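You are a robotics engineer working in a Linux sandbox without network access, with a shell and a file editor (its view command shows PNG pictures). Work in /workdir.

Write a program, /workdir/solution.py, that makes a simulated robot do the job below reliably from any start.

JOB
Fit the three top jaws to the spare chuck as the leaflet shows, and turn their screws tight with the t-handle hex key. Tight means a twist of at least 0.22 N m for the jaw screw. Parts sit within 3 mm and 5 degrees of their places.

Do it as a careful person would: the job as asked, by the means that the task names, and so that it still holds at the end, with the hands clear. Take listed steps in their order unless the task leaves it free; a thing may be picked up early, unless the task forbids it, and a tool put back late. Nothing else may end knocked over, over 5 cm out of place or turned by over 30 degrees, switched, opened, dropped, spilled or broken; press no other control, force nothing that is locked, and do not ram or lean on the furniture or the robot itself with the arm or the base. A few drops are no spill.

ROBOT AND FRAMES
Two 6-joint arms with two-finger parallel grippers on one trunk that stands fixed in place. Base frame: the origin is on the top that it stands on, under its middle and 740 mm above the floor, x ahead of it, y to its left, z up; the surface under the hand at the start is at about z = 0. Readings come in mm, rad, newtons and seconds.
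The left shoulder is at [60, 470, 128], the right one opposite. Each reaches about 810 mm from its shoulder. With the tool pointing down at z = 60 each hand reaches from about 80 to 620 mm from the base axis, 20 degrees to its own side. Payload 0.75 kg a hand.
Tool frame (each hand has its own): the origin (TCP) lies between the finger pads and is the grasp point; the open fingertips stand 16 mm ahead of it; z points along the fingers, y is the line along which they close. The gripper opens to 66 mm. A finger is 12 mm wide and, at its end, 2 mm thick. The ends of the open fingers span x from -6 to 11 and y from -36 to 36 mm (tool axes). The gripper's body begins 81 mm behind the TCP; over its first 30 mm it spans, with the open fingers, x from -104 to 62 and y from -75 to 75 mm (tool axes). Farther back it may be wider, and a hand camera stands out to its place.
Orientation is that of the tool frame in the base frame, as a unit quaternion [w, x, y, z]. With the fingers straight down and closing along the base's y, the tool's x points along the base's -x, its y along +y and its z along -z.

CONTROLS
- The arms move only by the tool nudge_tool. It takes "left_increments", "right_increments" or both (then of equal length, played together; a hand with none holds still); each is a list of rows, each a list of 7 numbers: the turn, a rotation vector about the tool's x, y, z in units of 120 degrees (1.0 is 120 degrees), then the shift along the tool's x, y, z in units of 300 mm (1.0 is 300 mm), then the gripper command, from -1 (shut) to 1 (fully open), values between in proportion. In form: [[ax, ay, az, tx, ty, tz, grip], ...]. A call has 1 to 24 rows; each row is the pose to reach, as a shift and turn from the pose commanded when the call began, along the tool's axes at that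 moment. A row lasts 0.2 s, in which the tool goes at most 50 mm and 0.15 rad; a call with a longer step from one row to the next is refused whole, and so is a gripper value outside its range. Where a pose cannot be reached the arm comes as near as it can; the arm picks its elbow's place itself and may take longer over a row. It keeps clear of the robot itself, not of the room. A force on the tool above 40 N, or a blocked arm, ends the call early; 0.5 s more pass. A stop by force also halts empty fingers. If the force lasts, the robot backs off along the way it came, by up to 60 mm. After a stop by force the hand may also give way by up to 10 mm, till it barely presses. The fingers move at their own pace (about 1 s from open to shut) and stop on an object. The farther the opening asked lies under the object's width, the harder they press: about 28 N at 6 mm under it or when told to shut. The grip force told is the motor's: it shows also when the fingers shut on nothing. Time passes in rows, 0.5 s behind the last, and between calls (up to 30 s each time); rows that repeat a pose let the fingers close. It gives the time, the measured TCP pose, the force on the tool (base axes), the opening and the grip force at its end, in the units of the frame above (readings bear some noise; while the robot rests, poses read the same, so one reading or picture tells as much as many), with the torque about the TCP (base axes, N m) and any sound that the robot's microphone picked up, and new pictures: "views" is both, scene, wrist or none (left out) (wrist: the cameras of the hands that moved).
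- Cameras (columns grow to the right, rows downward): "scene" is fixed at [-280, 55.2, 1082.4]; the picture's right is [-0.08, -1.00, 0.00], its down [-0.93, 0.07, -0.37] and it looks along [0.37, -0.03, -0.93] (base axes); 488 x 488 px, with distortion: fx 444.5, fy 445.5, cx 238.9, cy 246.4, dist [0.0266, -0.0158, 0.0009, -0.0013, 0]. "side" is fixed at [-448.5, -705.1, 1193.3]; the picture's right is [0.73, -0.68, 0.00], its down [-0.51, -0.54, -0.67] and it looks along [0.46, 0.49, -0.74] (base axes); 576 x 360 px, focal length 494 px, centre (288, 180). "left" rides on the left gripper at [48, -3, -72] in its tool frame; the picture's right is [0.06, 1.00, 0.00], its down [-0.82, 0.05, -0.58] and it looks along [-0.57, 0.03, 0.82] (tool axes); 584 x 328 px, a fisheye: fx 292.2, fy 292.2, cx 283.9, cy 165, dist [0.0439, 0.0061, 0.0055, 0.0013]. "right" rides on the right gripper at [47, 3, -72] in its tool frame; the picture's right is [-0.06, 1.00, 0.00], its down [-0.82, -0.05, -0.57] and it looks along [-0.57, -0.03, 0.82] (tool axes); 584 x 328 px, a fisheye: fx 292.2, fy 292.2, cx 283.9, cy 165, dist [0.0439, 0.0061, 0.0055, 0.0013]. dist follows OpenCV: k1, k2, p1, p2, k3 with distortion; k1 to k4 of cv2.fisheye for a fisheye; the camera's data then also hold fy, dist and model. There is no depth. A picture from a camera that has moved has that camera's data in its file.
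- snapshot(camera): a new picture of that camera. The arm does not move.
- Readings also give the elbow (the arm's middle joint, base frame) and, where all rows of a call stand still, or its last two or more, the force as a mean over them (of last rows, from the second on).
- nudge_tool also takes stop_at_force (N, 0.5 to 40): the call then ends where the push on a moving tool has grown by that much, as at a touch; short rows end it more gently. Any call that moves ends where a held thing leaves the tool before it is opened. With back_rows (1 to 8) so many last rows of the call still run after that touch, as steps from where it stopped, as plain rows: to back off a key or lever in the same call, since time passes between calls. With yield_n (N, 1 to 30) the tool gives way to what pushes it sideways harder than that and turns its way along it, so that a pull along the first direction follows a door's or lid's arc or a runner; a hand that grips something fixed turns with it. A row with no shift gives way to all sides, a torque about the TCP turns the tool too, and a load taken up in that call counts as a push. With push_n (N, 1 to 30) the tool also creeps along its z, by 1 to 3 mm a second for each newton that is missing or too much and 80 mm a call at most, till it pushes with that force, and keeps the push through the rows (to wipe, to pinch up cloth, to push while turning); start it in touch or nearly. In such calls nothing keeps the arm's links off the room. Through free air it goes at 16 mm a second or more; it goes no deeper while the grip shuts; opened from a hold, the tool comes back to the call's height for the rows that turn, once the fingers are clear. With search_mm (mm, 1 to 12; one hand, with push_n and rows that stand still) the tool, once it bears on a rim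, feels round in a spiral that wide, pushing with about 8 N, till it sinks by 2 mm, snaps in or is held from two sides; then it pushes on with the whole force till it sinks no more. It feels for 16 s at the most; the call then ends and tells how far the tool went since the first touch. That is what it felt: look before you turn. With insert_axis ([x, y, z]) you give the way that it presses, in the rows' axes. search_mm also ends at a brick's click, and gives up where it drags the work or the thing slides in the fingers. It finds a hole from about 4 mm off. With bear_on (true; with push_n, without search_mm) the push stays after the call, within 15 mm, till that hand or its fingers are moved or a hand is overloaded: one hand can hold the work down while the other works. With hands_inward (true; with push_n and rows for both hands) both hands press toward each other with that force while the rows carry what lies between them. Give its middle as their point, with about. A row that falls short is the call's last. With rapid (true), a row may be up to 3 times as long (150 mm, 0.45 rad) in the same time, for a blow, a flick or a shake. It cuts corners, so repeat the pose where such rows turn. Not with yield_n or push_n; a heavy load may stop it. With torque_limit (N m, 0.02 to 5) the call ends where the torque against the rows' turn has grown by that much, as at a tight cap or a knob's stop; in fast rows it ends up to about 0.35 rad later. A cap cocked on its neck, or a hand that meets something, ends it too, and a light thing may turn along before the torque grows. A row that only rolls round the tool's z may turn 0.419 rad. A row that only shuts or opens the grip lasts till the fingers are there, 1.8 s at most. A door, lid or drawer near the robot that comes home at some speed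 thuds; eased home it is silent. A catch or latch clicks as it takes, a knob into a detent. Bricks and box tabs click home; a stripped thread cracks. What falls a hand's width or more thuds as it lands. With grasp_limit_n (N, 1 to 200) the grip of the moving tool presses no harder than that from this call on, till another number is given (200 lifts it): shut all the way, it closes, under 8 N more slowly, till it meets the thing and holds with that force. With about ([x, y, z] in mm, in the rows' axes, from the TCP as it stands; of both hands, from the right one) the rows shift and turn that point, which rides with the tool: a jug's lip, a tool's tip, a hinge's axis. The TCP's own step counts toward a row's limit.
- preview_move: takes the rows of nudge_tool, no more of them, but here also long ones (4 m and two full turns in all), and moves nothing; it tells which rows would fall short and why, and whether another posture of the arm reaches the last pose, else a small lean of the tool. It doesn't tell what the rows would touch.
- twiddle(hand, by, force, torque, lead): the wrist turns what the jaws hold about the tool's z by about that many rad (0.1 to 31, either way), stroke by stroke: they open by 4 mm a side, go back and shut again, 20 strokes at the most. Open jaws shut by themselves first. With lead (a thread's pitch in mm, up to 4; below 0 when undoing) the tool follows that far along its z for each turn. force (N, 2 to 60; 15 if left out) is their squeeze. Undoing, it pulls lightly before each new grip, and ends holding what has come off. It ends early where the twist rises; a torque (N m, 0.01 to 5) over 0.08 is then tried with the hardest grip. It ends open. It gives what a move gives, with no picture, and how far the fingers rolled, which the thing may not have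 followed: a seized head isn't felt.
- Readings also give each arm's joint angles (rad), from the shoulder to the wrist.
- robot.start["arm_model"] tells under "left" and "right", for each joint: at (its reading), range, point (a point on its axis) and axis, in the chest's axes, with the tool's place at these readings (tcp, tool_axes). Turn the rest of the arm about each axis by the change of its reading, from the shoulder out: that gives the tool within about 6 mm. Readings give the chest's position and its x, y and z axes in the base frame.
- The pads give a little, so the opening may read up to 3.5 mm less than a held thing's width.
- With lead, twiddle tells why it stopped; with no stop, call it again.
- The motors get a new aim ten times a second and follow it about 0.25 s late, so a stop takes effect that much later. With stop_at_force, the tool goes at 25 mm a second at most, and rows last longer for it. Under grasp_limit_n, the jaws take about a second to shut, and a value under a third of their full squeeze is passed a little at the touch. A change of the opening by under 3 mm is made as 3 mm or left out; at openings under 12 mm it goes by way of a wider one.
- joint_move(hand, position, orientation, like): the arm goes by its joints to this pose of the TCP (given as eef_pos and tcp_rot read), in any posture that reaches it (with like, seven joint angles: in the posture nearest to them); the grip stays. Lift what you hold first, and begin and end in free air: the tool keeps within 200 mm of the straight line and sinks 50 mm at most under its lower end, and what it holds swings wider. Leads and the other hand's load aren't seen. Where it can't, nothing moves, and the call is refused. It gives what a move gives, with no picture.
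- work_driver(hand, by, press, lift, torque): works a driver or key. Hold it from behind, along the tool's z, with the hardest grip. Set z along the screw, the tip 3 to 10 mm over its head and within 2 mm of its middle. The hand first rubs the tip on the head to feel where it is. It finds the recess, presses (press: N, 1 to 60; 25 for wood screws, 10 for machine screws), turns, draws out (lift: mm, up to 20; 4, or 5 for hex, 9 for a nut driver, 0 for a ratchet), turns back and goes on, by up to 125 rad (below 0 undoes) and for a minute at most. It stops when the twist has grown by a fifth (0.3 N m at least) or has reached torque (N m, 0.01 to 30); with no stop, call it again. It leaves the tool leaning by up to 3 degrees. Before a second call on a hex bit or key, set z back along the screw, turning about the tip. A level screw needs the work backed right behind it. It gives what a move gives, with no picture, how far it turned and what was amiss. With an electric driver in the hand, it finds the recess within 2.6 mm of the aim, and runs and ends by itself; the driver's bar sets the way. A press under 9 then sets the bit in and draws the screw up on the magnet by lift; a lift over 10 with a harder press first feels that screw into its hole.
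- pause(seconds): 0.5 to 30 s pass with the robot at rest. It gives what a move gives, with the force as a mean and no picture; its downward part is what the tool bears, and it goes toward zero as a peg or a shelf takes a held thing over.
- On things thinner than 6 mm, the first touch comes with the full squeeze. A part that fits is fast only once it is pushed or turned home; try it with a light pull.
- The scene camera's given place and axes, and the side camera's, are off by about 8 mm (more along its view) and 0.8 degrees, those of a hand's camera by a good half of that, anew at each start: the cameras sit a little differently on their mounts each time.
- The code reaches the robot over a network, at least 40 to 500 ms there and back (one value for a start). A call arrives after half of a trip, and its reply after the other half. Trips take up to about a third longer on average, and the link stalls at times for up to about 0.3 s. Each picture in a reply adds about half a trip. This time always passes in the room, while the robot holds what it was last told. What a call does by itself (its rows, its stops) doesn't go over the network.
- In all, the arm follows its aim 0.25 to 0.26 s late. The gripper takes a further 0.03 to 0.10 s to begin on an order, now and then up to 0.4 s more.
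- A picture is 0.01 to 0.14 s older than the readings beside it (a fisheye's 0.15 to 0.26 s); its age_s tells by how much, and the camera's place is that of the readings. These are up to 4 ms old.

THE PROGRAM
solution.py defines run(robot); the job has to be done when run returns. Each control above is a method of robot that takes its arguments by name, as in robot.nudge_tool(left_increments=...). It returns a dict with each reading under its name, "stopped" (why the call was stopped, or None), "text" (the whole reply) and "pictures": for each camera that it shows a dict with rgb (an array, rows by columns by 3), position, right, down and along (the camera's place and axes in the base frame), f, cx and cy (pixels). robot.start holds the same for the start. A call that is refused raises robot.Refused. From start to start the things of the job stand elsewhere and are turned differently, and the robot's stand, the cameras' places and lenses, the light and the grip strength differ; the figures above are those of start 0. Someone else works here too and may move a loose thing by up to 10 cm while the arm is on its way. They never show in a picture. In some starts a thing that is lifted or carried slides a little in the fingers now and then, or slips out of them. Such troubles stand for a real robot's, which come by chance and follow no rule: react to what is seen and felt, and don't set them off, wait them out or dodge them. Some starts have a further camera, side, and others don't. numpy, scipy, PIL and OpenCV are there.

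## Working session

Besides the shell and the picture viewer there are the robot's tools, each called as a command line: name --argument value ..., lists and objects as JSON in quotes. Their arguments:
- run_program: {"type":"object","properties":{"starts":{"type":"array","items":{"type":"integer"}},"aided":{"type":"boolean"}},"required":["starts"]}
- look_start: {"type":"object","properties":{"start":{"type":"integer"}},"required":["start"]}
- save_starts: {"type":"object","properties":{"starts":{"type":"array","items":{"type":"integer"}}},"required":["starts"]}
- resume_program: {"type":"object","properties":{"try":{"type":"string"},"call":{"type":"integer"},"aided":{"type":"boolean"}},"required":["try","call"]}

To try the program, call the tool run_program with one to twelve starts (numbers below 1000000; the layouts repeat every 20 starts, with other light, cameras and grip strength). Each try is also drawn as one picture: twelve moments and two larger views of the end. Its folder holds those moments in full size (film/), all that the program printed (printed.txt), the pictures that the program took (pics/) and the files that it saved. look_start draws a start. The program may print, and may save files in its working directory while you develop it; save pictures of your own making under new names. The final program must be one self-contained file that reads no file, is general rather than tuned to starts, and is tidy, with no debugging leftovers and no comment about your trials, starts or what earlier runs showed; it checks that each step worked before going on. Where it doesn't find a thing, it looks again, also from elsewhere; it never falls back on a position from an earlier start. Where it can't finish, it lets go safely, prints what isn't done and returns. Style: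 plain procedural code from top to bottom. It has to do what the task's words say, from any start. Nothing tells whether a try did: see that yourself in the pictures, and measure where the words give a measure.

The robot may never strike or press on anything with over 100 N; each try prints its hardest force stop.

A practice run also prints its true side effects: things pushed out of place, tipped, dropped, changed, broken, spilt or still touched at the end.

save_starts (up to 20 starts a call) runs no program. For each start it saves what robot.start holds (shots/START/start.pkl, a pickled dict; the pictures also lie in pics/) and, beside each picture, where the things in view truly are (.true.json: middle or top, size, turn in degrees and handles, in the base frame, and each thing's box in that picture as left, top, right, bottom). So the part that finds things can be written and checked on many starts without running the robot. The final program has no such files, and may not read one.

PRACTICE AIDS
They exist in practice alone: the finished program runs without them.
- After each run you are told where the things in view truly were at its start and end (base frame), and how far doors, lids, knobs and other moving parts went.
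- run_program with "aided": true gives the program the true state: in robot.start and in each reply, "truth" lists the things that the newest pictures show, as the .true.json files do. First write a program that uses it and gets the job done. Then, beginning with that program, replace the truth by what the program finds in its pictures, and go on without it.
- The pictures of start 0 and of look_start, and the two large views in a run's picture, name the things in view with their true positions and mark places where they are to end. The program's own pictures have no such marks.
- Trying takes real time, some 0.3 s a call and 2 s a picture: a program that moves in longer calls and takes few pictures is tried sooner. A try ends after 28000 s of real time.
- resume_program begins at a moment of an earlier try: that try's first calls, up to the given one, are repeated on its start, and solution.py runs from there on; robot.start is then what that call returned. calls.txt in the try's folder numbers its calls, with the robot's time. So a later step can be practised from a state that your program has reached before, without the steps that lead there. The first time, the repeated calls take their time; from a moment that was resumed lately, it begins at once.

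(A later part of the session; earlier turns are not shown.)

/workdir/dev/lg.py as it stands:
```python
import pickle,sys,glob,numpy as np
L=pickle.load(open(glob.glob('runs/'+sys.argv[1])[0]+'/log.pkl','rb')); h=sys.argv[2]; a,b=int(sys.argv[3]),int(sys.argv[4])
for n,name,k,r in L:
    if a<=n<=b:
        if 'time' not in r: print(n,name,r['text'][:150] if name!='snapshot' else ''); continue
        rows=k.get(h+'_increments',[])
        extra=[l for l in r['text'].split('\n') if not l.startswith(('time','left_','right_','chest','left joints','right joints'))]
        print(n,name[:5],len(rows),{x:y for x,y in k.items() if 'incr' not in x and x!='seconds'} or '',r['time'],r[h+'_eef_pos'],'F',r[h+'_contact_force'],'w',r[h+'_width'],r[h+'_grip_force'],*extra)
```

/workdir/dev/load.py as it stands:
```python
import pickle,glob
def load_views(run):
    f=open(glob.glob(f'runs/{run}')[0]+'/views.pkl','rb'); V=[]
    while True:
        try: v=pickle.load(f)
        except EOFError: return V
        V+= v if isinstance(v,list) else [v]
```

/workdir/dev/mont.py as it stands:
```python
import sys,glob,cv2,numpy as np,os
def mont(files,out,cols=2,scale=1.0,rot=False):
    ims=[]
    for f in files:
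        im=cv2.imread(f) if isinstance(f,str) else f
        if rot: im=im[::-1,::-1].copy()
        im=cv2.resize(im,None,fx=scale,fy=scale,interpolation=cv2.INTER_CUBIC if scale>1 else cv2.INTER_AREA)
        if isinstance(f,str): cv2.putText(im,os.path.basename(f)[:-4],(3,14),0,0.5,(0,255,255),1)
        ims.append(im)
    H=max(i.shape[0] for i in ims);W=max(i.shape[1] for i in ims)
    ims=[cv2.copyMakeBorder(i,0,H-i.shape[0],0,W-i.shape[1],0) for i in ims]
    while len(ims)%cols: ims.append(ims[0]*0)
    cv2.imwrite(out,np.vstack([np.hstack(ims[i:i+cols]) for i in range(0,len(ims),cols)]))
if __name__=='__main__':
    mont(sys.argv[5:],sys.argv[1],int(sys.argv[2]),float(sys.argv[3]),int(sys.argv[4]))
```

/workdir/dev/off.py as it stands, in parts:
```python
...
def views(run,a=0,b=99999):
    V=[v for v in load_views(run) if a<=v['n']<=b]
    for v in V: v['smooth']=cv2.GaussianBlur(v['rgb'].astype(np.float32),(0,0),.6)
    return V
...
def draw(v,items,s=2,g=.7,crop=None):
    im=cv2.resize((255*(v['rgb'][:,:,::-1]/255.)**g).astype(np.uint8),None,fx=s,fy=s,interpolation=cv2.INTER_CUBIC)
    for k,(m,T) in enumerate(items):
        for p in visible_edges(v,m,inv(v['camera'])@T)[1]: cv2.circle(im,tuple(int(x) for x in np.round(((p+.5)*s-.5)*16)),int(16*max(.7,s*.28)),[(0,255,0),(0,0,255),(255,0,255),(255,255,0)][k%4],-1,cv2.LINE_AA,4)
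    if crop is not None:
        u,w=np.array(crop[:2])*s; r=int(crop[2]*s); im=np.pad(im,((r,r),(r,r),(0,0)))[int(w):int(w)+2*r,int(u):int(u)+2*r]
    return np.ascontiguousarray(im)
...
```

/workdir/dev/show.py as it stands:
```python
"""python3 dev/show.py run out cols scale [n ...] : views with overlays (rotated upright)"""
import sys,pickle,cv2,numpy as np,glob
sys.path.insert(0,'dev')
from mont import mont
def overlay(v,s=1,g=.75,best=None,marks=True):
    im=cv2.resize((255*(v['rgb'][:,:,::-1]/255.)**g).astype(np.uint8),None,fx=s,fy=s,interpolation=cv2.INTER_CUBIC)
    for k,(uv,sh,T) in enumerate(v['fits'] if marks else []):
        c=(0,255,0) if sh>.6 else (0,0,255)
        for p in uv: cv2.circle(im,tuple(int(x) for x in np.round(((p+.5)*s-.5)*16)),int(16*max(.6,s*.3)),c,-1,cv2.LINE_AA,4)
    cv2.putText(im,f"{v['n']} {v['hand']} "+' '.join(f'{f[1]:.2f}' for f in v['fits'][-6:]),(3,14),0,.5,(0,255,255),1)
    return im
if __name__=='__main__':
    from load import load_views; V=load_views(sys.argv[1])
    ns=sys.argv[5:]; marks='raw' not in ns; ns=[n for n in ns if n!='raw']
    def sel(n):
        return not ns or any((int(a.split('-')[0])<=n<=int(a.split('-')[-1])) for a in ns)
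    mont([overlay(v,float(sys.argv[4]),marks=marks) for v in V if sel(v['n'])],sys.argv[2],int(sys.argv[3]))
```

```bash
cd /workdir && grep -A22 "checkpoint screw1" runs/052_start114/dev.txt | cut -c1-170; echo; for r in runs/04[69]_* runs/052_*; do echo -n "$r: "; awk '/checkpoint jaw2/{f=1} f&&/ lower \(/{printf "%s ", $4} f&&/heading/{printf "h%s ", $4} /checkpoint screw/{printf "| "} /checkpoint screw2/{f=0}' $r/dev.txt | cut -c1-250; echo; done
```

```text
[600 758s] checkpoint screw1
[609 760s] choose_grip ('(45.8,-190.3,6.0 yaw -150.0 lean 0.0)', 30, -150, 15.6)
[621 778s]   close (1.1,-0.2,0.3 yaw -0.0 lean 0.0)
[626 784s]   slid [-1.6  0.   0.5] 1
[626 784s] pick [(15.5, '(4.7,-0.2,38.1 yaw 0.5 lean 149.2)')]
[627 784s] heading 255
[633 793s] jawed 0.7 (156.7,48.6,76.7 yaw 59.8 lean 0.2)
[633 793s] screw (4.4,-0.3,37.9 yaw 0.7 lean 149.0) (0.5,0.1,47.3 yaw 0.4 lean 0.5)
[636 796s] jawed 0.72 (156.7,48.6,77.1 yaw 60.0 lean 0.2)
[636 796s] screw (4.3,-0.3,37.9 yaw 0.7 lean 149.0) (0.0,0.8,29.9 yaw -0.1 lean 0.1)
[641 801s] lower from (-0.6,-0.2,15.6 yaw -0.2 lean 0.1)
[642 805s] lower (-5.1,-1.6,11.9 yaw 0.3 lean 2.0)
[649 812s] lower from (0.4,-0.2,14.5 yaw 0.0 lean 0.1)
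[650 816s] lower (-5.4,-1.9,12.1 yaw 0.5 lean 2.0)
[656 822s] lower from (0.9,0.8,14.6 yaw 0.1 lean 0.1)
[657 826s] lower (-1.2,0.2,4.0 yaw 0.2 lean 0.8)
[664 837s] lower from (6.2,-1.9,23.8 yaw 0.5 lean 2.5)
[665 838s] lower (6.0,0.5,23.8 yaw -0.2 lean 2.3)
[672 846s] lower from (-3.6,-7.3,15.5 yaw 1.3 lean 1.7)
[673 849s] lower (-5.0,-6.0,14.3 yaw 0.6 lean 2.6)
[680 858s] lower from (-13.9,-12.2,35.8 yaw 2.4 lean 6.4)
[682 865s] lower (-10.2,-14.8,20.8 yaw 2.7 lean 5.6)
[689 876s] lower from (7.6,-10.9,1.0 yaw 3.2 lean 3.6)

runs/046_start91: 
runs/049_start100: h270 (0.4,-0.1,-2.7 | h255 (-0.1,1.0,-1.4 | h255 (0.1,-0.3,1.9 | 

runs/049_start101: h270 (-0.8,-0.5,-1.2 | h255 (-5.0,-0.5,7.8 (-1.7,0.8,0.7 | h255 (-0.3,-0.4,1.9 | 

runs/049_start103: h270 (-0.1,-0.8,-1.7 | h255 (0.3,0.9,-0.8 | h255 (-0.8,-0.4,1.5 | 

runs/049_start104: h270 (-1.1,-1.1,-2.3 | h255 (-0.9,0.5,-3.0 | h255 (-6.5,-1.0,12.5 (-5.1,-0.3,12.6 (-0.8,0.2,2.2 | 

runs/049_start105: h270 (-0.3,-0.0,-2.1 | h255 (-2.1,0.6,10.6 (-2.1,0.3,10.7 (-1.9,0.6,10.8 (-3.0,0.4,10.1 (-2.4,-0.2,10.7 (-0.3,-0.3,-0.8 | h255 (-1.3,0.0,1.3 | 

runs/049_start106: 
runs/049_start107: h270 (-0.0,-0.5,-0.7 | h255 (-1.0,0.9,-1.9 | h255 (-0.5,0.6,1.8 | 

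runs/049_start108: h270 (-0.9,-0.8,-1.1 | h255 (-0.6,-0.3,-2.1 | h255 (-0.5,-0.1,0.5 | 

runs/049_start109: h270 (-0.9,-0.2,-2.0 | h255 (-0.4,1.5,-1.7 | h255 (-1.1,0.3,1.9 | 

runs/049_start110: h270 (0.2,-0.4,-1.0 | h255 (-0.6,-0.2,-0.9 | h255 (-0.9,-0.2,1.5 | 

runs/049_start111: h270 (-5.6,-1.0,8.5 (-1.5,-0.2,3.0 | h255 (-1.2,-0.9,-0.4 | h15 (-0.9,1.2,-2.3 | 

runs/049_start112: h270 (-0.5,-1.3,-1.3 | h255 (0.6,-0.4,-0.3 | h255 (0.1,-0.7,0.9 | 

runs/052_start106: h270 (0.5,0.2,-1.8 | h255 (-0.1,-1.0,-2.9 | h255 h30 h255 (-1.7,0.5,0.7 | 

runs/052_start113: h270 (-0.6,-0.2,-0.9 | h255 (-0.7,-0.6,-0.5 | h255 (0.0,-0.4,-0.1 | 

runs/052_start114: h270 (-0.2,-1.1,-0.7 | h255 (0.2,-0.1,0.5 | h255 (-5.1,-1.6,11.9 (-5.4,-1.9,12.1 (-1.2,0.2,4.0 (6.0,0.5,23.8 (-5.0,-6.0,14.3 (-10.2,-14.8,20.8 (-10.5,-13.7,20.8 (3.1,-20.9,1.7 

runs/052_start115: h270 (-0.5,0.3,-2.6 | h255 (-0.0,0.3,-2.6 | h255 (-5.6,-0.3,12.0 (-5.5,1.3,12.1 (-5.0,1.0,11.7 (-4.3,1.3,11.4 (-5.3,-0.2,11.6 (-3.4,0.8,11.5 (-0.9,-4.5,29.1 (-3.3,-6.4,22.5 (-8.5,10.7,25.8 (-8.4,-12.4,23.3 (-7.9,-9.8,23.0 (-6.1,-8.6,22.2 (-3.7,-4.5,2

runs/052_start116: h270 (-0.9,0.3,-0.4 | h255 (-4.8,-0.1,9.6 (-1.5,-0.2,-0.6 | h255 (-1.5,-1.0,1.8 | 

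runs/052_start117: 
runs/052_start118: h270 (-0.5,0.5,0.1 | h255 (-0.7,-0.6,-2.1 | h255 (-0.8,-0.6,1.8 | 

runs/052_start119: h270 (-0.9,0.2,-1.8 | h255 (-0.1,-0.1,-1.8 | h255 (-0.5,-0.3,2.3 | 

runs/052_start120: h270 (-1.2,0.1,0.1 | h255 (-0.3,0.2,-2.0 | h255 (-2.0,0.7,1.8 | 

runs/052_start121: h270 (-0.8,-0.2,-1.3 | h255 (-0.1,0.8,-1.1 | h255 (-2.0,1.0,1.1 | 

runs/052_start122: h270 (-0.8,0.3,0.6 | h255 (-0.4,-1.0,-0.6 | h255 (-1.1,0.7,1.3 | 

runs/052_start123: h270 (-0.8,-0.1,-1.2 | h255 (-0.7,1.2,-1.6 | h255 (-0.6,0.0,0.4 | 
```

```bash
cd /workdir && grep -A45 "checkpoint screw1" runs/052_start114/dev.txt | tail -24 | cut -c1-170; python3 dev/lg.py 052_start114 right 690 760 | cut -c1-250
```

```text
[689 876s] lower from (7.6,-10.9,1.0 yaw 3.2 lean 3.6)
[690 880s] lower (-10.5,-13.7,20.8 yaw 3.0 lean 4.9)
[697 891s] lower from (3.2,-13.6,20.6 yaw 3.7 lean 1.3)
[698 896s] lower (3.1,-20.9,1.7 yaw 4.9 lean 2.5)
[702 901s] jawed 0.16 (158.3,50.4,79.4 yaw 59.7 lean 0.3)
[702 901s] stands 0.33 (0.0,0.1,6.2 yaw 0.0 lean 0.4)
[705 904s] jawed 0.04 (153.5,50.4,77.6 yaw 60.7 lean 0.2)
[705 904s] stands 0.0 (0.0,-0.0,2.0 yaw 0.0 lean 0.0)
[708 907s] jawed 0.06 (153.2,50.6,77.7 yaw 60.4 lean 0.2)
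[708 907s] stands 0.0 (0.0,-0.0,2.0 yaw -0.0 lean 0.0)
[714 915s]    fallen? screw 0.36 (118.6,27.1,74.2 yaw -80.8 lean 81.0)
[714 915s]    fallen? screw 0.34 (127.6,16.9,100.8 yaw 91.4 lean 180.0)
[714 915s]    fallen? screw 0.31 (156.9,15.5,74.9 yaw -127.6 lean 81.0)
[714 915s]    fallen? screw 0.4 (141.3,-1.4,100.5 yaw 47.3 lean 180.0)
[734 915s] survey {'screw': [], 'key': [(175, -201, 9, 0)]}
[767 920s] choose_grip None
[767 920s] choose_grip None
[790 920s] survey {'screw': [], 'key': [(175, -201, 9, 0)]}
[822 920s] choose_grip None
[822 920s] choose_grip None
[845 920s] survey {'screw': [], 'key': [(175, -201, 9, 0)]}
[877 920s] choose_grip None
[877 920s] choose_grip None
[900 920s] survey {'screw': [], 'key': [(175, -201, 9, 0)]}
690 nudge 13  880.2 [178.2, 95.9, 134.2] F [0.7, 3.1, 12.5] w 15.5 22.3
691 nudge 12  884.1 [177.8, 96.0, 144.0] F [-0.7, 1.4, -3.8] w 15.5 21.5
692 pause 0  885.2 [177.9, 96.0, 144.4] F [0.0, 0.8, -2.4] w 15.5 22.2
693 snapshot 
694 nudge 4  886.5 [178.2, 96.0, 144.5] F [-0.9, 1.4, -3.3] w 15.5 22.2 right hand out of reach, approached as far as the arm can: row 1 (row 1: the arm can't take that pose from this posture; short by 4.0 mm and 0.017 rad)
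695 nudge 4  888.0 [181.2, 96.4, 165.9] F [-0.2, 1.2, -2.7] w 15.5 21.8
696 nudge 4  889.4 [179.6, 95.4, 160.1] F [1.2, 1.2, 2.0] w 15.5 22.0
697 nudge 4  890.9 [178.8, 95.5, 154.9] F [0.3, 0.6, 1.9] w 15.5 22.4
698 nudge 20  895.5 [178.4, 95.8, 134.4] F [0.3, 0.0, 3.8] w 15.5 22.1
699 nudge 2  896.8 [179.1, 95.1, 131.3] F [0.5, 0.1, 2.2] w 26.5 0.1
700 nudge 5  899.5 [169.2, 96.5, 160.8] F [-0.8, 0.7, -2.6] w 26.5 0.1
701 pause 0  900.6 [169.3, 96.6, 161.7] F [-0.8, 1.2, -2.5] w 26.5 0.1
702 snapshot 
703 nudge 4  902.6 [162.6, 97.6, 185.5] F [-0.5, 0.3, -2.2] w 26.5 0.1
704 pause 0  903.7 [162.0, 97.4, 186.9] F [-0.7, 0.2, -2.6] w 26.5 0.1
705 snapshot 
706 nudge 5  905.7 [147.1, 77.3, 190.1] F [1.4, 5.4, -0.1] w 26.5 0.1
707 pause 0  906.8 [146.9, 77.0, 189.9] F [1.7, 5.0, -1.1] w 26.5 0.0
708 snapshot 
709 preview_move every row is in reach
710 joint 0 {'hand': 'right', 'position': [147.35427841996344, 77.15491208479796, 202.96669849967745], 'orientation': [0.35901129058293696, -0.5415500278703378, 0.6648098990992958, 0.3685949790857095]} 908.2 [146.5, 77.2, 190.2] F [-0.1, 0.5, -0.2] w
711 nudge 18  912.5 [166.8, 32.0, 179.9] F [-1.5, -6.9, -2.1] w 66.0 0.1 right hand out of reach, approached as far as the arm can: row 18 (row 18: joint 4 at its end (1 is at the shoulder); short by 7.0 mm and 0.07 rad)
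712 nudge 3  913.7 [168.4, 31.2, 187.5] F [-2.0, -7.7, -3.0] w 66.0 0.1 right hand out of reach, approached as far as the arm can: row 3 (row 3: joint 4 at its end (1 is at the shoulder); short by 4.0 mm and 0.07 rad)
713 pause 0  914.9 [168.5, 31.3, 187.6] F [-2.0, -6.2, -2.1] w 66.0 0.0
714 snapshot 
715 preview_move right hand would fall short: row 2, 3, 4, 5, 6, 7 (row 2: joint 4, 6 at its end (1 is at the shoulder); short by 20.0 mm and 0.122 rad; another postur
716 preview_move right hand would fall short: row 8, 9, 10, 11, 12, 13, 14, 15, 16, 17 (row 8: joint 4, 6 at its end (1 is at the shoulder); short by 1.0 mm and 0.14 r
717 preview_move right hand would fall short: row 2, 3, 4, 5, 6, 7 (row 2: joint 4, 6 at its end (1 is at the shoulder); short by 11.0 mm and 0.087 rad; another postur
718 preview_move right hand would fall short: row 8, 9, 10, 11, 12, 13, 14, 15, 16, 17 (row 8: joint 4, 6 at its end (1 is at the shoulder); short by 1.0 mm and 0.14 r
719 preview_move right hand would fall short: row 5, 6, 7 (row 5: joint 4 at its end (1 is at the shoulder); short by 19.0 mm and 0.052 rad; another posture of the arm
720 preview_move right hand would fall short: row 10, 11, 12, 13, 14, 15, 16, 17 (row 10: joint 4 at its end (1 is at the shoulder); short by 0.0 mm and 0.07 rad; anot
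721 preview_move right hand would fall short: row 2, 3, 4, 5, 6, 7 (row 2: joint 4, 6 at its end (1 is at the shoulder); short by 13.0 mm and 0.07 rad; another posture
722 preview_move right hand would fall short: row 8, 9, 10, 11, 12, 13, 14, 15, 16, 17 (row 8: joint 4, 6 at its end (1 is at the shoulder); short by 1.0 mm and 0.14 r
723 preview_move right hand would fall short: row 2, 3, 4, 5, 6, 7 (row 2: joint 4, 6 at its end (1 is at the shoulder); short by 6.0 mm and 0.07 rad; another posture 
724 preview_move right hand would fall short: row 8, 9, 10, 11, 12, 13, 14, 15, 16, 17 (row 8: joint 4, 6 at its end (1 is at the shoulder); short by 1.0 mm and 0.087 
725 preview_move right hand would fall short: row 4, 5, 6, 7 (row 4: joint 4 at its end (1 is at the shoulder); short by 12.0 mm and 0.052 rad; another posture of the 
726 preview_move right hand would fall short: row 10, 11, 12, 13, 14, 15, 16, 17 (row 10: joint 4 at its end (1 is at the shoulder); short by 0.0 mm and 0.07 rad; anot
727 preview_move right hand would fall short: row 6, 7 (row 6: joint 4, 6 at its end (1 is at the shoulder); short by 23.0 mm and 0.052 rad; another posture of the arm
728 preview_move right hand would fall short: row 10, 11, 12, 13, 14, 15, 16, 17 (row 10: joint 4 at its end (1 is at the shoulder); short by 0.0 mm and 0.07 rad; anot
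729 preview_move right hand would fall short: row 5, 6, 7 (row 5: joint 4 at its end (1 is at the shoulder); short by 27.0 mm and 0.052 rad; another posture of the arm
730 preview_move right hand would fall short: row 10, 11, 12, 13, 14, 15, 16, 17 (row 10: joint 4 at its end (1 is at the shoulder); short by 0.0 mm and 0.07 rad; anot
731 preview_move right hand would fall short: row 4, 5, 6, 7 (row 4: joint 4, 6 at its end (1 is at the shoulder); short by 4.0 mm and 0.157 rad; another posture of th
732 preview_move right hand would fall short: row 10, 11, 12, 13, 14, 15, 16, 17 (row 10: joint 4, 6 at its end (1 is at the shoulder); short by 0.0 mm and 0.07 rad; a
733 preview_move right hand would fall short: row 3, 4, 5, 6, 7 (row 3: joint 4, 6 at its end (1 is at the shoulder); short by 57.0 mm and 0.122 rad; another posture o
734 preview_move right hand would fall short: row 10, 11, 12, 13, 14, 15, 16, 17 (row 10: joint 4, 6 at its end (1 is at the shoulder); short by 0.0 mm and 0.07 rad; a
735 nudge 2  920.4 [168.9, 30.9, 187.9] F [-1.6, -7.1, -2.1] w 32.0 0.0
736 preview_move right hand would fall short: row 2, 3, 4, 5, 6, 7, 8 (row 2: joint 4 at its end (1 is at the shoulder); short by 13.0 mm and 0.332 rad; another postur
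737 preview_move right hand would fall short: row 7, 8, 9, 10, 11, 12, 13, 14, 15, 16, 17, 18 (row 7: joint 4 at its end (1 is at the shoulder); short by 5.0 mm and 0.
738 preview_move right hand would fall short: row 2, 3, 4, 5, 6, 7, 8 (row 2: joint 4 at its end (1 is at the shoulder); short by 14.0 mm and 0.332 rad; another postur
739 preview_move right hand would fall short: row 8, 9, 10, 11, 12, 13, 14, 15, 16, 17, 18 (row 8: joint 4 at its end (1 is at the shoulder); short by 1.0 mm and 0.541
740 preview_move right hand would fall short: row 2, 3, 4, 5, 6, 7, 8 (row 2: joint 4, 6 at its end (1 is at the shoulder); short by 14.0 mm and 0.454 rad; another pos
741 preview_move right hand would fall short: row 7, 8, 9, 10, 11, 12, 13, 14, 15, 16, 17, 18 (row 7: joint 6 at its end (1 is at the shoulder); short by 3.0 mm and 0.
742 preview_move right hand would fall short: row 2, 3, 4, 5, 6, 7, 8 (row 2: joint 4 at its end (1 is at the shoulder); short by 4.0 mm and 0.14 rad; another posture 
743 preview_move right hand would fall short: row 2, 3, 4, 5, 6, 7, 8 (row 2: joint 4 at its end (1 is at the shoulder); short by 8.0 mm and 0.244 rad; another posture
744 preview_move right hand would fall short: row 7, 8, 9, 10, 11, 12, 13, 14, 15, 16, 17, 18 (row 7: joint 4 at its end (1 is at the shoulder); short by 2.0 mm and 0.
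745 preview_move right hand would fall short: row 2, 3, 4, 5, 6, 7, 8 (row 2: joint 4 at its end (1 is at the shoulder); short by 11.0 mm and 0.297 rad; another postur
746 preview_move right hand would fall short: row 7, 8, 9, 10, 11, 12, 13, 14, 15, 16, 17, 18 (row 7: joint 4 at its end (1 is at the shoulder); short by 4.0 mm and 0.
747 preview_move right hand would fall short: row 2, 3, 4, 5, 6, 7, 8 (row 2: joint 4, 6 at its end (1 is at the shoulder); short by 12.0 mm and 0.471 rad; another pos
748 preview_move right hand would fall short: row 7, 8, 9, 10, 11, 12, 13, 14, 15, 16, 17, 18 (row 7: joint 4, 6 at its end (1 is at the shoulder); short by 1.0 mm and
749 preview_move right hand would fall short: row 3, 4, 5, 6, 7, 8 (row 3: joint 4 at its end (1 is at the shoulder); short by 12.0 mm and 0.401 rad; another posture o
750 preview_move right hand would fall short: row 2, 3, 4, 5, 6, 7, 8 (row 2: joint 4 at its end (1 is at the shoulder); short by 4.0 mm and 0.122 rad; another posture
751 preview_move right hand would fall short: row 7, 8, 9, 10, 11, 12, 13, 14, 15, 16, 17, 18 (row 7: joint 4 at its end (1 is at the shoulder); short by 1.0 mm and 0.
752 preview_move right hand would fall short: row 2, 3, 4, 5, 6, 7, 8 (row 2: joint 4 at its end (1 is at the shoulder); short by 8.0 mm and 0.209 rad; another posture
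753 preview_move right hand would fall short: row 7, 8, 9, 10, 11, 12, 13, 14, 15, 16, 17, 18 (row 7: joint 4 at its end (1 is at the shoulder); short by 1.0 mm and 0.
754 preview_move right hand would fall short: row 2, 3, 4, 5, 6, 7, 8 (row 2: joint 4, 6 at its end (1 is at the shoulder); short by 13.0 mm and 0.471 rad; another pos
755 preview_move right hand would fall short: row 7, 8, 9, 10, 11, 12, 13, 14, 15, 16, 17, 18 (row 7: joint 4, 6 at its end (1 is at the shoulder); short by 2.0 mm and
756 preview_move right hand would fall short: row 4, 5, 6, 7, 8 (row 4: joint 4 at its end (1 is at the shoulder); short by 14.0 mm and 0.489 rad; another posture of t
757 preview_move right hand would fall short: row 2, 3, 4, 5, 6, 7, 8 (row 2: joint 4, 6 at its end (1 is at the shoulder); short by 13.0 mm and 0.419 rad; another pos
758 preview_move right hand would fall short: row 7, 8, 9, 10, 11, 12, 13, 14, 15, 16, 17, 18 (row 7: joint 4, 6 at its end (1 is at the shoulder); short by 2.0 mm and
759 preview_move right hand would fall short: row 5, 6, 7, 8 (row 5: joint 4, 6 at its end (1 is at the shoulder); short by 17.0 mm and 0.105 rad; another posture of t
760 preview_move right hand would fall short: row 15, 16, 17, 18 (row 15: joint 4, 6 at its end (1 is at the shoulder); short by 51.0 mm and 0.017 rad; another posture
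```

```bash
cd /workdir && awk '/checkpoint nut1/{f=1} f' runs/052_start117/dev.txt | grep -v "fallen? nut 0.[345]" | cut -c1-190 | head -90
```

```text
[430 520s] checkpoint nut1
[438 521s] choose_grip None
[440 524s] choose_grip ('(165.1,155.3,8.6 yaw -27.0 lean 102.7)', 0, 63, 30)
[450 538s] pick False
[456 544s]    fallen? nut 0.62 (165.6,155.9,8.9 yaw -26.7 lean 102.7)
[462 552s]    fallen? nut 0.63 (165.3,156.4,9.0 yaw -26.8 lean 102.7)
[462 552s]    fallen? nut 0.62 (147.2,153.9,14.6 yaw -26.1 lean 90.0)
[462 552s]    fallen? nut 0.6 (160.6,147.3,17.8 yaw 153.6 lean 180.0)
[469 563s]    fallen? nut 0.67 (165.1,155.9,8.1 yaw -27.1 lean 102.7)
[469 563s]    fallen? nut 0.28 (165.9,160.7,15.1 yaw -121.1 lean 90.0)
[469 563s] survey {'nut': [(165, 156, 8, 103)], 'jaw': [(171, 241, 0, 0), (253, 174, 0, 0), (253, 250, -1, 0)]}
[477 565s] choose_grip None
[479 568s] choose_grip ('(165.1,155.9,8.1 yaw -27.1 lean 102.7)', 0, 63, 30)
[489 582s] pick False
[495 588s]    fallen? nut 0.63 (165.9,155.7,8.3 yaw -26.9 lean 102.7)
[501 595s]    fallen? nut 0.62 (165.6,156.3,8.5 yaw -26.8 lean 102.7)
[501 595s]    fallen? nut 0.62 (147.7,154.2,14.7 yaw -26.0 lean 90.0)
[501 595s]    fallen? nut 0.61 (160.9,147.2,17.5 yaw -26.4 lean 180.0)
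[508 606s]    fallen? nut 0.26 (161.0,146.2,-0.4 yaw -22.9 lean 0.0)
[508 606s]    fallen? nut 0.67 (165.1,155.9,8.3 yaw -27.1 lean 102.7)
[508 606s]    fallen? nut 0.28 (165.3,161.1,15.0 yaw -118.8 lean 90.0)
[508 606s] survey {'nut': [(165, 156, 8, 103)], 'jaw': [(171, 241, 0, 0), (253, 174, 0, 0), (253, 250, -1, 0)]}
[516 608s] choose_grip None
[518 611s] choose_grip ('(165.1,155.9,8.3 yaw -27.1 lean 102.7)', 0, 63, 30)
[528 625s] pick False
[534 631s]    fallen? nut 0.63 (165.6,155.6,8.3 yaw -26.5 lean 102.7)
[540 638s]    fallen? nut 0.62 (165.8,156.7,8.7 yaw -26.9 lean 102.7)
[547 649s]    fallen? nut 0.67 (164.7,155.8,8.0 yaw -27.2 lean 102.7)
[547 649s]    fallen? nut 0.27 (163.6,162.0,15.0 yaw -112.3 lean 90.0)
[547 649s] survey {'nut': [(165, 156, 8, 103)], 'jaw': [(171, 242, 0, 0), (253, 175, 0, 0), (253, 250, -1, 0)]}
[555 652s] choose_grip None
[557 654s] choose_grip ('(164.7,155.8,8.0 yaw -27.2 lean 102.7)', 0, 63, 30)
[567 668s] pick False
[573 674s]    fallen? nut 0.62 (165.9,155.4,8.0 yaw -26.8 lean 102.7)
[579 682s]    fallen? nut 0.62 (165.8,156.5,8.6 yaw -27.0 lean 102.7)
[579 682s]    fallen? nut 0.62 (147.7,154.0,14.6 yaw -26.5 lean 90.0)
[579 682s]    fallen? nut 0.6 (161.1,147.4,17.9 yaw 153.4 lean 180.0)
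[586 693s]    fallen? nut 0.25 (161.5,147.2,-0.4 yaw 165.1 lean 0.0)
[586 693s]    fallen? nut 0.67 (164.9,155.7,8.1 yaw -27.1 lean 102.7)
[586 693s]    fallen? nut 0.29 (164.7,161.3,15.0 yaw -116.5 lean 90.0)
[586 693s]    fallen? nut 0.26 (162.6,147.1,17.9 yaw -17.1 lean 180.0)
[586 693s] survey {'nut': [(165, 156, 8, 103)], 'jaw': [(171, 241, 0, 0), (253, 174, 0, 0), (253, 250, -1, 0)]}
[594 696s] choose_grip None
[596 698s] choose_grip ('(164.9,155.7,8.1 yaw -27.1 lean 102.7)', 0, 63, 30)
[606 712s] pick False
[612 718s]    fallen? nut 0.64 (166.1,155.7,8.4 yaw -26.9 lean 102.7)
[618 726s]    fallen? nut 0.62 (165.6,156.2,8.4 yaw -26.7 lean 102.7)
[618 726s]    fallen? nut 0.62 (148.7,156.1,15.0 yaw -26.8 lean 90.0)
[625 737s]    fallen? nut 0.29 (162.7,150.2,-1.0 yaw 158.9 lean 0.0)
[625 737s]    fallen? nut 0.67 (165.4,155.9,8.5 yaw -27.2 lean 102.7)
[625 737s]    fallen? nut 0.29 (165.4,161.2,15.0 yaw -118.6 lean 90.0)
[625 737s]    fallen? nut 0.28 (162.3,148.0,18.2 yaw 153.0 lean 180.0)
[625 737s] survey {'nut': [(165, 156, 8, 103)], 'jaw': [(171, 241, 0, 0), (253, 174, 0, 0), (253, 250, -1, 0)]}
[633 740s] choose_grip None
[635 742s] choose_grip ('(165.4,155.9,8.5 yaw -27.2 lean 102.7)', 0, 63, 30)
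[645 756s] pick False
[651 762s]    fallen? nut 0.64 (165.9,155.7,8.8 yaw -26.5 lean 102.7)
[657 770s]    fallen? nut 0.62 (165.5,156.1,8.8 yaw -27.0 lean 102.7)
[657 770s]    fallen? nut 0.62 (148.5,155.9,15.0 yaw -27.0 lean 90.0)
[664 780s]    fallen? nut 0.29 (162.6,150.0,-1.2 yaw -20.7 lean 0.0)
[664 780s]    fallen? nut 0.68 (165.3,155.7,8.3 yaw -27.2 lean 102.7)
[664 780s]    fallen? nut 0.27 (164.4,161.5,14.8 yaw -115.5 lean 90.0)
[664 780s] survey {'nut': [(165, 156, 8, 103)], 'jaw': [(171, 241, 0, 0), (253, 174, 0, 0), (253, 250, -1, 0)]}
[672 783s] choose_grip None
[674 786s] choose_grip ('(165.3,155.7,8.3 yaw -27.2 lean 102.7)', 0, 63, 30)
[684 799s] pick False
[690 806s]    fallen? nut 0.62 (165.8,156.1,8.5 yaw -26.5 lean 102.7)
[696 813s]    fallen? nut 0.63 (165.5,156.2,8.7 yaw -26.7 lean 102.7)
[696 813s]    fallen? nut 0.61 (147.4,153.6,14.7 yaw -26.2 lean 90.0)
[696 813s]    fallen? nut 0.62 (160.9,147.1,17.4 yaw -26.3 lean 180.0)
[703 824s]    fallen? nut 0.69 (165.4,156.0,8.4 yaw -27.2 lean 102.7)
[703 824s]    fallen? nut 0.25 (164.8,161.8,15.0 yaw -116.3 lean 90.0)
[703 824s]    fallen? nut 0.28 (162.9,147.5,17.8 yaw 162.5 lean 180.0)
[703 824s] survey {'nut': [(165, 156, 8, 103)], 'jaw': [(171, 241, 0, 0), (253, 174, 0, 0), (253, 250, -1, 0)]}
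[711 826s] choose_grip None
[713 829s] choose_grip ('(165.4,156.0,8.4 yaw -27.2 lean 102.7)', 0, 63, 30)
[723 843s] pick False
[729 849s]    fallen? nut 0.63 (165.7,155.9,8.8 yaw -26.7 lean 102.7)
[735 856s]    fallen? nut 0.6 (165.7,156.2,9.3 yaw -27.0 lean 102.7)
[735 856s]    fallen? nut 0.62 (147.8,154.2,14.7 yaw -25.9 lean 90.0)
[742 867s]    fallen? nut 0.28 (161.0,146.0,-0.7 yaw -22.7 lean 0.0)
[742 867s]    fallen? nut 0.67 (164.8,155.9,8.2 yaw -27.1 lean 102.7)
[742 867s]    fallen? nut 0.29 (164.6,159.2,14.5 yaw -121.3 lean 90.0)
[742 867s] survey {'nut': [(165, 156, 8, 103)], 'jaw': [(171, 241, 0, 0), (253, 174, 0, 0), (253, 250, -1, 0)]}
[750 870s] choose_grip None
[752 873s] choose_grip ('(164.8,155.9,8.2 yaw -27.1 lean 102.7)', 0, 63, 30)
[762 886s] pick False
[768 893s]    fallen? nut 0.62 (165.8,155.9,8.6 yaw -27.2 lean 102.7)
[774 900s]    fallen? nut 0.63 (165.6,156.3,8.3 yaw -26.6 lean 102.7)
[774 900s]    fallen? nut 0.63 (147.5,153.6,14.7 yaw -26.9 lean 90.0)
```

```bash
cd /workdir && awk '/checkpoint nut0/{f=1} /checkpoint nut1/{f=0} f' runs/052_start117/dev.txt | grep -v "fallen? nut 0.[2345]" | cut -c1-190 | head -40; python3 dev/show.py 052_start117 v/a.png 3 1 440-470
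```

```text
[282 330s] checkpoint nut0
[290 332s] choose_grip ('(137.6,154.3,-0.6 yaw 147.2 lean 0.0)', 33, 147, 11.5)
[304 352s]   close (0.2,0.1,0.4 yaw -0.8 lean 0.0)
[312 360s]   slid [-1.  -0.  -0.3] 1
[312 360s] pick [(11.2, '(-2.9,-0.1,26.1 yaw 0.1 lean 147.7)')]
[314 362s]   STOP nudge_tool stopped in row 9 (left hand): the held thing left the tool; the commanded pose is now the measured one
[314 362s] SLIPPED (137.6,155.0,135.7 yaw 145.7 lean 147.6)
[321 371s]    fallen? nut 0.62 (44.2,7.7,9.6 yaw 89.3 lean 102.7)
[327 379s]    fallen? nut 0.64 (158.2,159.1,15.4 yaw -116.5 lean 90.0)
[334 390s]    fallen? nut 0.65 (165.1,155.3,8.6 yaw -27.0 lean 102.7)
[334 390s] survey {'nut': [(113, 357, 0, 0), (165, 155, 9, 103)], 'jaw': [(171, 240, 0, 0), (253, 174, 0, 0), (256, 247, 0, 0)]}
[341 392s] choose_grip None
[343 397s] choose_grip ('(112.5,357.3,0.1 yaw 31.0 lean 0.0)', 25, 121, 30)
[355 413s]   close (-0.1,-0.1,0.8 yaw -0.2 lean 0.0)
[360 418s]   slid [-0.1 -0.1 -0.3] 1
[360 418s] pick [(29.1, '(-0.1,-7.4,17.1 yaw 90.8 lean 154.8)')]
[365 429s] put down (239.8,370.0,0.5 yaw 29.9 lean 1.7) -26 0.0
[374 443s] survey {'nut': [(242, 372, -1, 0), (165, 155, 9, 103)], 'jaw': [(252, 176, -1, 0), (253, 250, -1, 0), (169, 242, -1, 0)]}
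[382 446s] choose_grip ('(241.6,371.9,-1.5 yaw 29.4 lean 0.0)', 33, 29, 11.5)
[394 462s]   close (0.0,-0.1,0.8 yaw -0.1 lean 0.0)
[399 467s]   slid [ 1.1 -0.2 -1.3] 1
[399 467s] pick [(11.2, '(-4.8,-0.2,26.2 yaw -0.1 lean 145.9)')]
[407 484s]   slid [-0.7  0.2  0.5] 2
[407 484s] corner [22.3 -2.1 31.4] (-4.5,0.1,26.4 yaw -0.3 lean 148.2) (158.5,2.1,78.6 yaw -59.4 lean 0.2)
[412 489s]   slid [-0.8  0.3  0.6] 3
[412 489s] corner [-6.  -4.2  3. ] (-4.4,0.2,26.5 yaw -0.5 lean 148.5) (158.4,2.3,78.9 yaw -59.3 lean 0.3)
[416 492s]   settled [-2.4 -2.   3.6]
[417 494s]   touch [ 1.4 -2.8  3.5]
[418 496s]   floor [ 1.7 -2.4  1. ]
[419 498s]   drawn [1.8 0.5 1.1]
[420 501s]   in [5.2 0.5 1.4]
[421 505s]   home [15.1  0.3  1.4]
[426 515s] pushed [31.  -0.4  3. ]
[429 518s] see_nut 0.55 [29.  -0.7 -0.9] [67.7 56.8 34.7]
```

View /workdir/v/a.png

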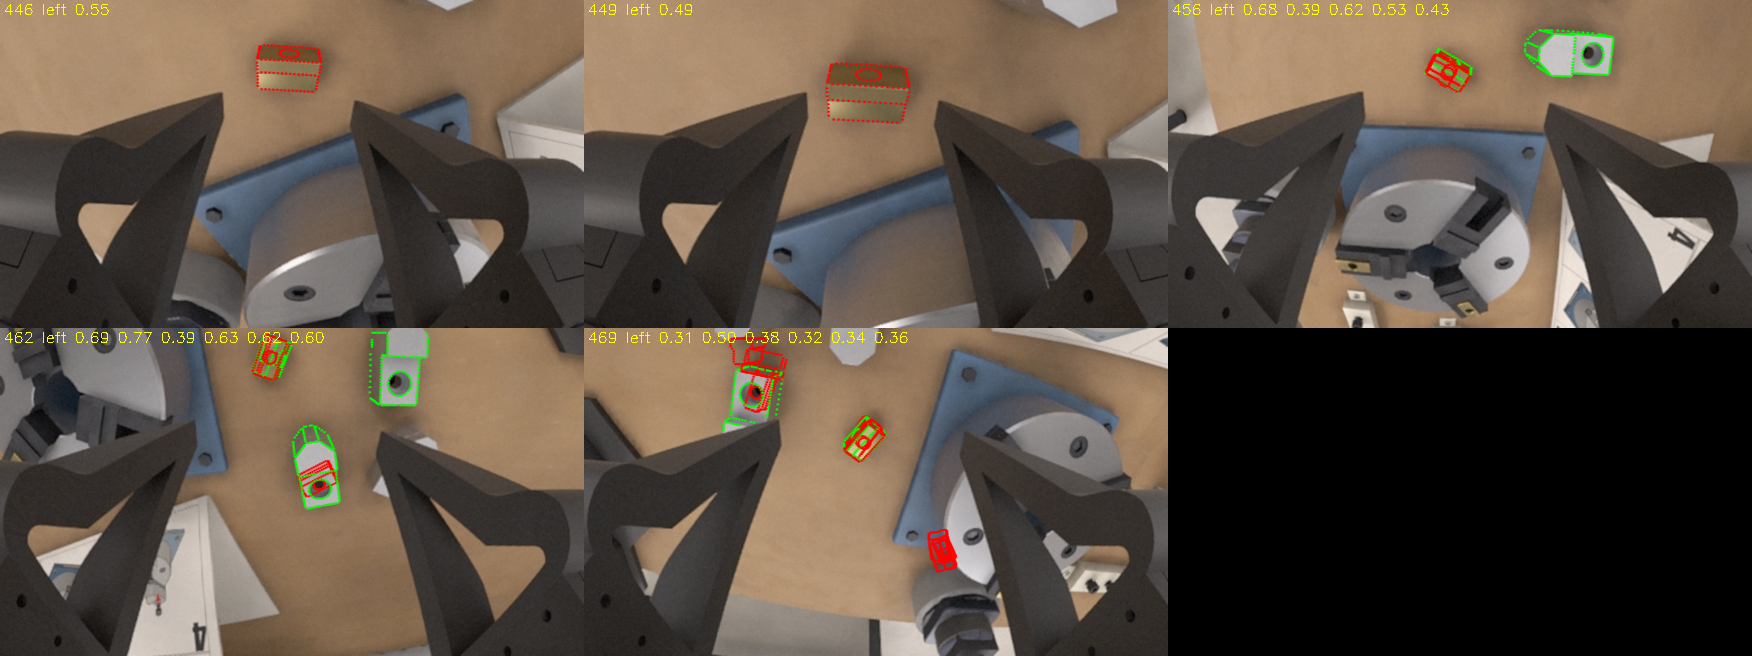

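```bash
cd /workdir && python3 - <<'E'
exec(open('dev/off.py').read())
V=views('052_start117',446,449)
ims=[]
for v in V:
    T=v['fits'][-1][2]; uv=v['fits'][-1][0].mean(0)
    ims+= [draw(v,[],4,crop=(*uv,60)), draw(v,[],4,crop=(*uv,60))]
    for p in v['fits'][-1][0]: cv2.circle(ims[-1],tuple(int(x) for x in ((p+.5-uv)*4+240)),1,(0,0,255),-1)
mont(ims,'v/a.png',4)
E
```

```text
(no output)
```

View /workdir/v/a.png

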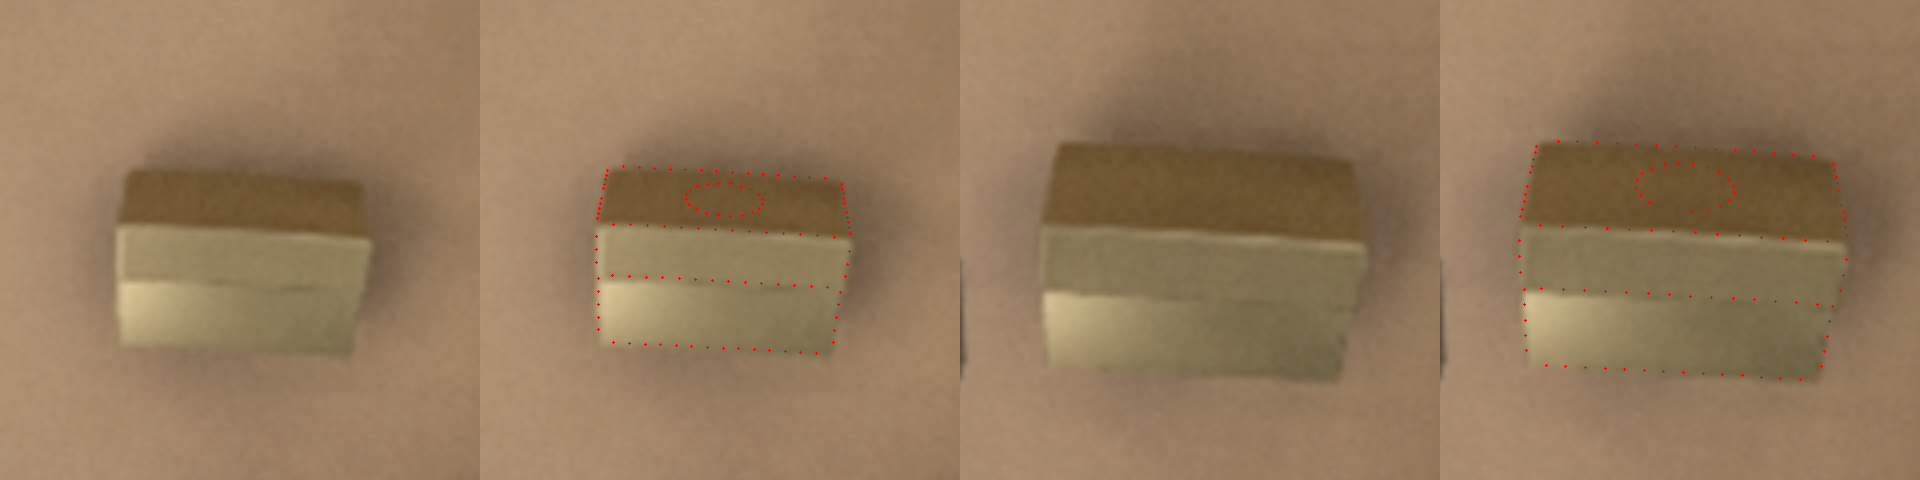

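```bash
cd /workdir && for r in runs/049_* runs/052_*; do echo -n "${r#runs/}: "; awk '/heading/{printf "| "; n=0} /jawed/{n++; if(n<=2) printf "%s ", $4} /stands/{printf "s%s ", $4}' $r/dev.txt | cut -c1-200; echo; done | grep -v '^$'; grep -h "jaw sits" runs/049_*/dev.txt runs/052_*/dev.txt | awk '{print $5}' | sort -n | head -8 | tr '\n' ' '
```

```text
049_start100: | 0.85 0.89 s0.84 | 0.85 0.88 s0.77 | 0.86 0.86 s0.85 
049_start101: | 0.69 0.71 s0.77 | 0.79 0.8 s0.76 | 0.6 0.73 s0.81 
049_start103: | 0.77 0.78 s0.77 | 0.8 0.84 s0.69 | 0.74 0.76 s0.78 
049_start104: | 0.89 0.87 s0.73 | 0.87 0.87 s0.75 | 0.77 0.77 s0.85 
049_start105: | 0.82 0.81 s0.81 | 0.82 0.83 s0.79 | 0.78 0.75 s0.83 
049_start106: 
049_start107: | 0.86 0.86 s0.82 | 0.86 0.86 s0.79 | 0.88 0.86 s0.78 
049_start108: | 0.87 0.89 s0.86 | 0.85 0.85 s0.8 | 0.77 0.79 s0.82 
049_start109: | 0.79 0.77 s0.81 | 0.79 0.78 s0.62 | 0.85 0.78 s0.76 
049_start110: | 0.83 0.84 s0.75 | 0.85 0.85 s0.79 | 0.79 0.8 s0.8 
049_start111: | 0.82 0.81 s0.83 | 0.72 0.71 s0.73 | 0.78 0.83 s0.75 
049_start112: | 0.78 0.87 s0.81 | 0.88 0.88 s0.78 | 0.77 0.74 s0.81 
052_start106: | 0.71 0.78 s0.82 | 0.83 0.84 s0.79 | | 0.65 | 0.81 0.8 s0.87 
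052_start113: | 0.81 0.82 s0.79 | 0.8 0.83 s0.79 | 0.79 0.8 s0.85 
052_start114: | 0.83 0.83 s0.78 | 0.79 0.8 s0.82 | 0.7 0.72 s0.33 s0.0 s0.0 
052_start115: | 0.85 0.84 s0.8 | 0.84 0.84 s0.77 | 0.76 0.7 | 0.07 0.15 s0.84 
052_start116: | 0.82 0.83 s0.81 | 0.84 0.85 s0.76 | 0.72 0.64 s0.75 
052_start117: 
052_start118: | 0.84 0.86 s0.79 | 0.85 0.84 s0.59 | 0.82 0.79 s0.81 
052_start119: | 0.82 0.87 s0.77 | 0.82 0.82 s0.82 | 0.64 0.67 s0.81 
052_start120: | 0.79 0.79 s0.72 | 0.78 0.73 s0.7 | 0.66 0.73 s0.76 
052_start121: | 0.67 0.71 s0.63 | 0.75 0.75 s0.55 s0.57 | 0.7 0.66 s0.79 
052_start122: | 0.86 0.85 s0.78 | 0.76 0.76 s0.72 | 0.69 0.76 s0.85 
052_start123: | 0.77 0.77 s0.83 | 0.9 0.82 s0.65 | 0.81 0.78 s0.75 
0.62 0.65 0.65 0.65 0.65 0.66 0.67 0.68 
```

```bash
cd /workdir && for r in runs/049_* runs/052_*; do echo -n "${r#runs/}: "; awk '/checkpoint nut2/{f=1} f&&/ lower \(/{printf "%s ", $4} /checkpoint jaw/{printf "| "} /checkpoint jaw2/{f=0}' $r/dev.txt | cut -c1-250; echo; done | grep -v '^$'; cat dev/r4.py dev/r7.py; cat dev/brief.sh
```

```text
049_start100: (-0.1,0.4,0.7 | (0.3,-0.1,0.0 | (-1.7,0.0,2.8 (0.4,-1.1,2.8 (0.5,-0.7,-0.1 | 
049_start101: (-0.5,0.8,-0.1 | (0.6,-1.2,2.9 (1.2,-0.7,3.0 (1.6,1.1,2.7 (1.0,1.2,3.0 (1.2,-0.8,2.8 (0.9,-0.7,3.0 (3.6,1.3,2.8 (2.1,1.1,2.8 (-0.3,0.6,0.3 | (-0.6,-0.7,-0.2 | 
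049_start103: (0.6,0.6,-0.2 | (2.3,-0.9,3.3 (0.4,0.7,0.2 | (-0.4,-2.4,3.0 (-0.1,-0.5,0.1 | 
049_start104: (-0.3,-0.1,-0.1 | (1.0,-0.9,2.9 (0.6,0.6,0.1 | (-0.2,-0.2,-0.0 | 
049_start105: (-0.2,0.8,-0.4 | (0.8,-1.0,2.9 (0.5,-0.1,0.0 | (0.3,-0.3,-0.1 | 
049_start106: 
049_start107: (0.4,0.6,0.2 | (1.2,-0.7,3.1 (0.6,-0.2,0.2 | (-0.3,-1.1,2.9 (-0.2,0.4,0.1 | 
049_start108: (0.0,0.5,0.0 | (0.0,-0.5,0.1 | (-0.9,-0.3,-0.0 | 
049_start109: (0.4,1.8,2.8 (-0.2,0.8,2.8 (0.6,1.0,-0.2 | (1.2,1.3,3.3 (0.2,-0.5,3.2 (1.2,0.8,3.1 (0.1,0.7,0.1 | (0.0,0.5,0.6 | 
049_start110: (-0.3,-0.3,0.3 | (0.6,-0.5,0.4 | (0.0,-0.1,0.2 | 
049_start111: (0.7,0.7,2.7 (-0.1,0.8,2.7 (0.1,0.5,-0.1 | (2.6,-0.1,1.7 (0.8,-0.8,1.8 (0.8,0.3,3.4 (1.1,-0.3,2.3 (0.8,-1.8,3.2 (0.3,-1.3,0.6 | (-0.5,-0.5,-0.2 | 
049_start112: (0.0,0.4,0.2 | (0.0,-0.3,0.3 | (0.2,-0.1,3.2 (0.5,0.2,3.2 (0.7,0.3,0.3 | 
052_start106: (0.4,1.0,2.7 (-0.4,0.8,2.8 (0.2,1.8,2.5 (-0.2,1.1,2.6 (-1.9,-1.5,2.9 (2.9,0.2,1.5 (0.6,2.3,2.8 (0.3,1.9,2.7 (-2.2,2.2,2.8 (-2.0,0.5,2.5 (-0.4,-1.0,-0.2 | (0.7,0.5,-0.4 | (-0.6,-1.0,-0.1 | 
052_start113: (0.2,0.3,-0.2 | (0.3,0.2,0.2 | (-0.7,-1.0,0.3 | 
052_start114: (0.1,1.1,2.8 (-0.4,0.3,-0.2 | (1.2,0.8,3.1 (-0.0,-0.5,0.3 | (-0.4,-0.9,-0.3 | 
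052_start115: (1.0,0.8,3.1 (-1.6,-0.1,3.2 (-0.2,1.7,3.3 (-0.2,0.7,0.4 | (0.6,-0.4,-0.1 | (-0.7,0.1,0.0 | 
052_start116: (-0.8,1.7,3.3 (-0.1,0.6,0.3 | (0.6,0.2,0.1 | (0.1,-0.2,-0.5 | 
052_start117: 
052_start118: (0.2,0.7,0.3 | (0.4,-0.4,0.4 | (-0.4,-0.6,-0.2 | 
052_start119: (-0.0,0.1,0.0 | (1.4,-0.7,2.9 (0.3,0.2,0.2 | (0.2,-0.4,0.3 | 
052_start120: (-0.6,1.2,3.0 (0.2,0.7,0.2 | (1.1,-1.4,3.2 (0.5,-0.2,0.0 | (0.0,0.0,-0.2 | 
052_start121: (0.9,0.3,3.1 (0.7,-0.3,0.1 | (1.4,-0.7,3.1 (2.6,-1.2,3.3 (1.6,-0.2,3.2 (-0.6,0.8,1.4 (1.8,-0.5,3.5 (3.0,-2.3,3.3 (2.7,0.0,3.5 (1.5,1.3,3.4 (-0.4,1.0,1.0 | (-0.4,-0.7,-0.2 | 
052_start122: (-0.5,0.7,3.1 (0.1,0.2,-0.0 | (0.3,-0.3,0.3 | (-0.5,-0.5,0.0 | 
052_start123: (-0.2,0.9,0.0 | (0.5,-0.4,0.2 | (-0.6,-0.6,0.3 | 
def flow(robot, world):
    for name in STEPS:
        for k, slot in enumerate(world["slots"]):
            if not slot[name]:
                fit_part(robot, world, slot, name); checkpoint(f"{name}{k}", world)
    tighten_all(robot, world)
    print("ALL DONE")
def main(robot):
    world = restore(robot, "/workdir/runs/049_start111/ck_screw2.pkl")
    tighten_all(robot, world)
    print("DONE")
#!/bin/bash
# notable lines of runs
for r in "$@"; do echo "== $r $(tail -1 $r/printed.txt)"; grep -v "torque grew" $r/dev.txt | grep -E "SLIPPED|STOP|pick False|choose_grip None|put down|fallen|Error|Failed|not held" | cut -c1-110 | head -${N:-12}; done
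```

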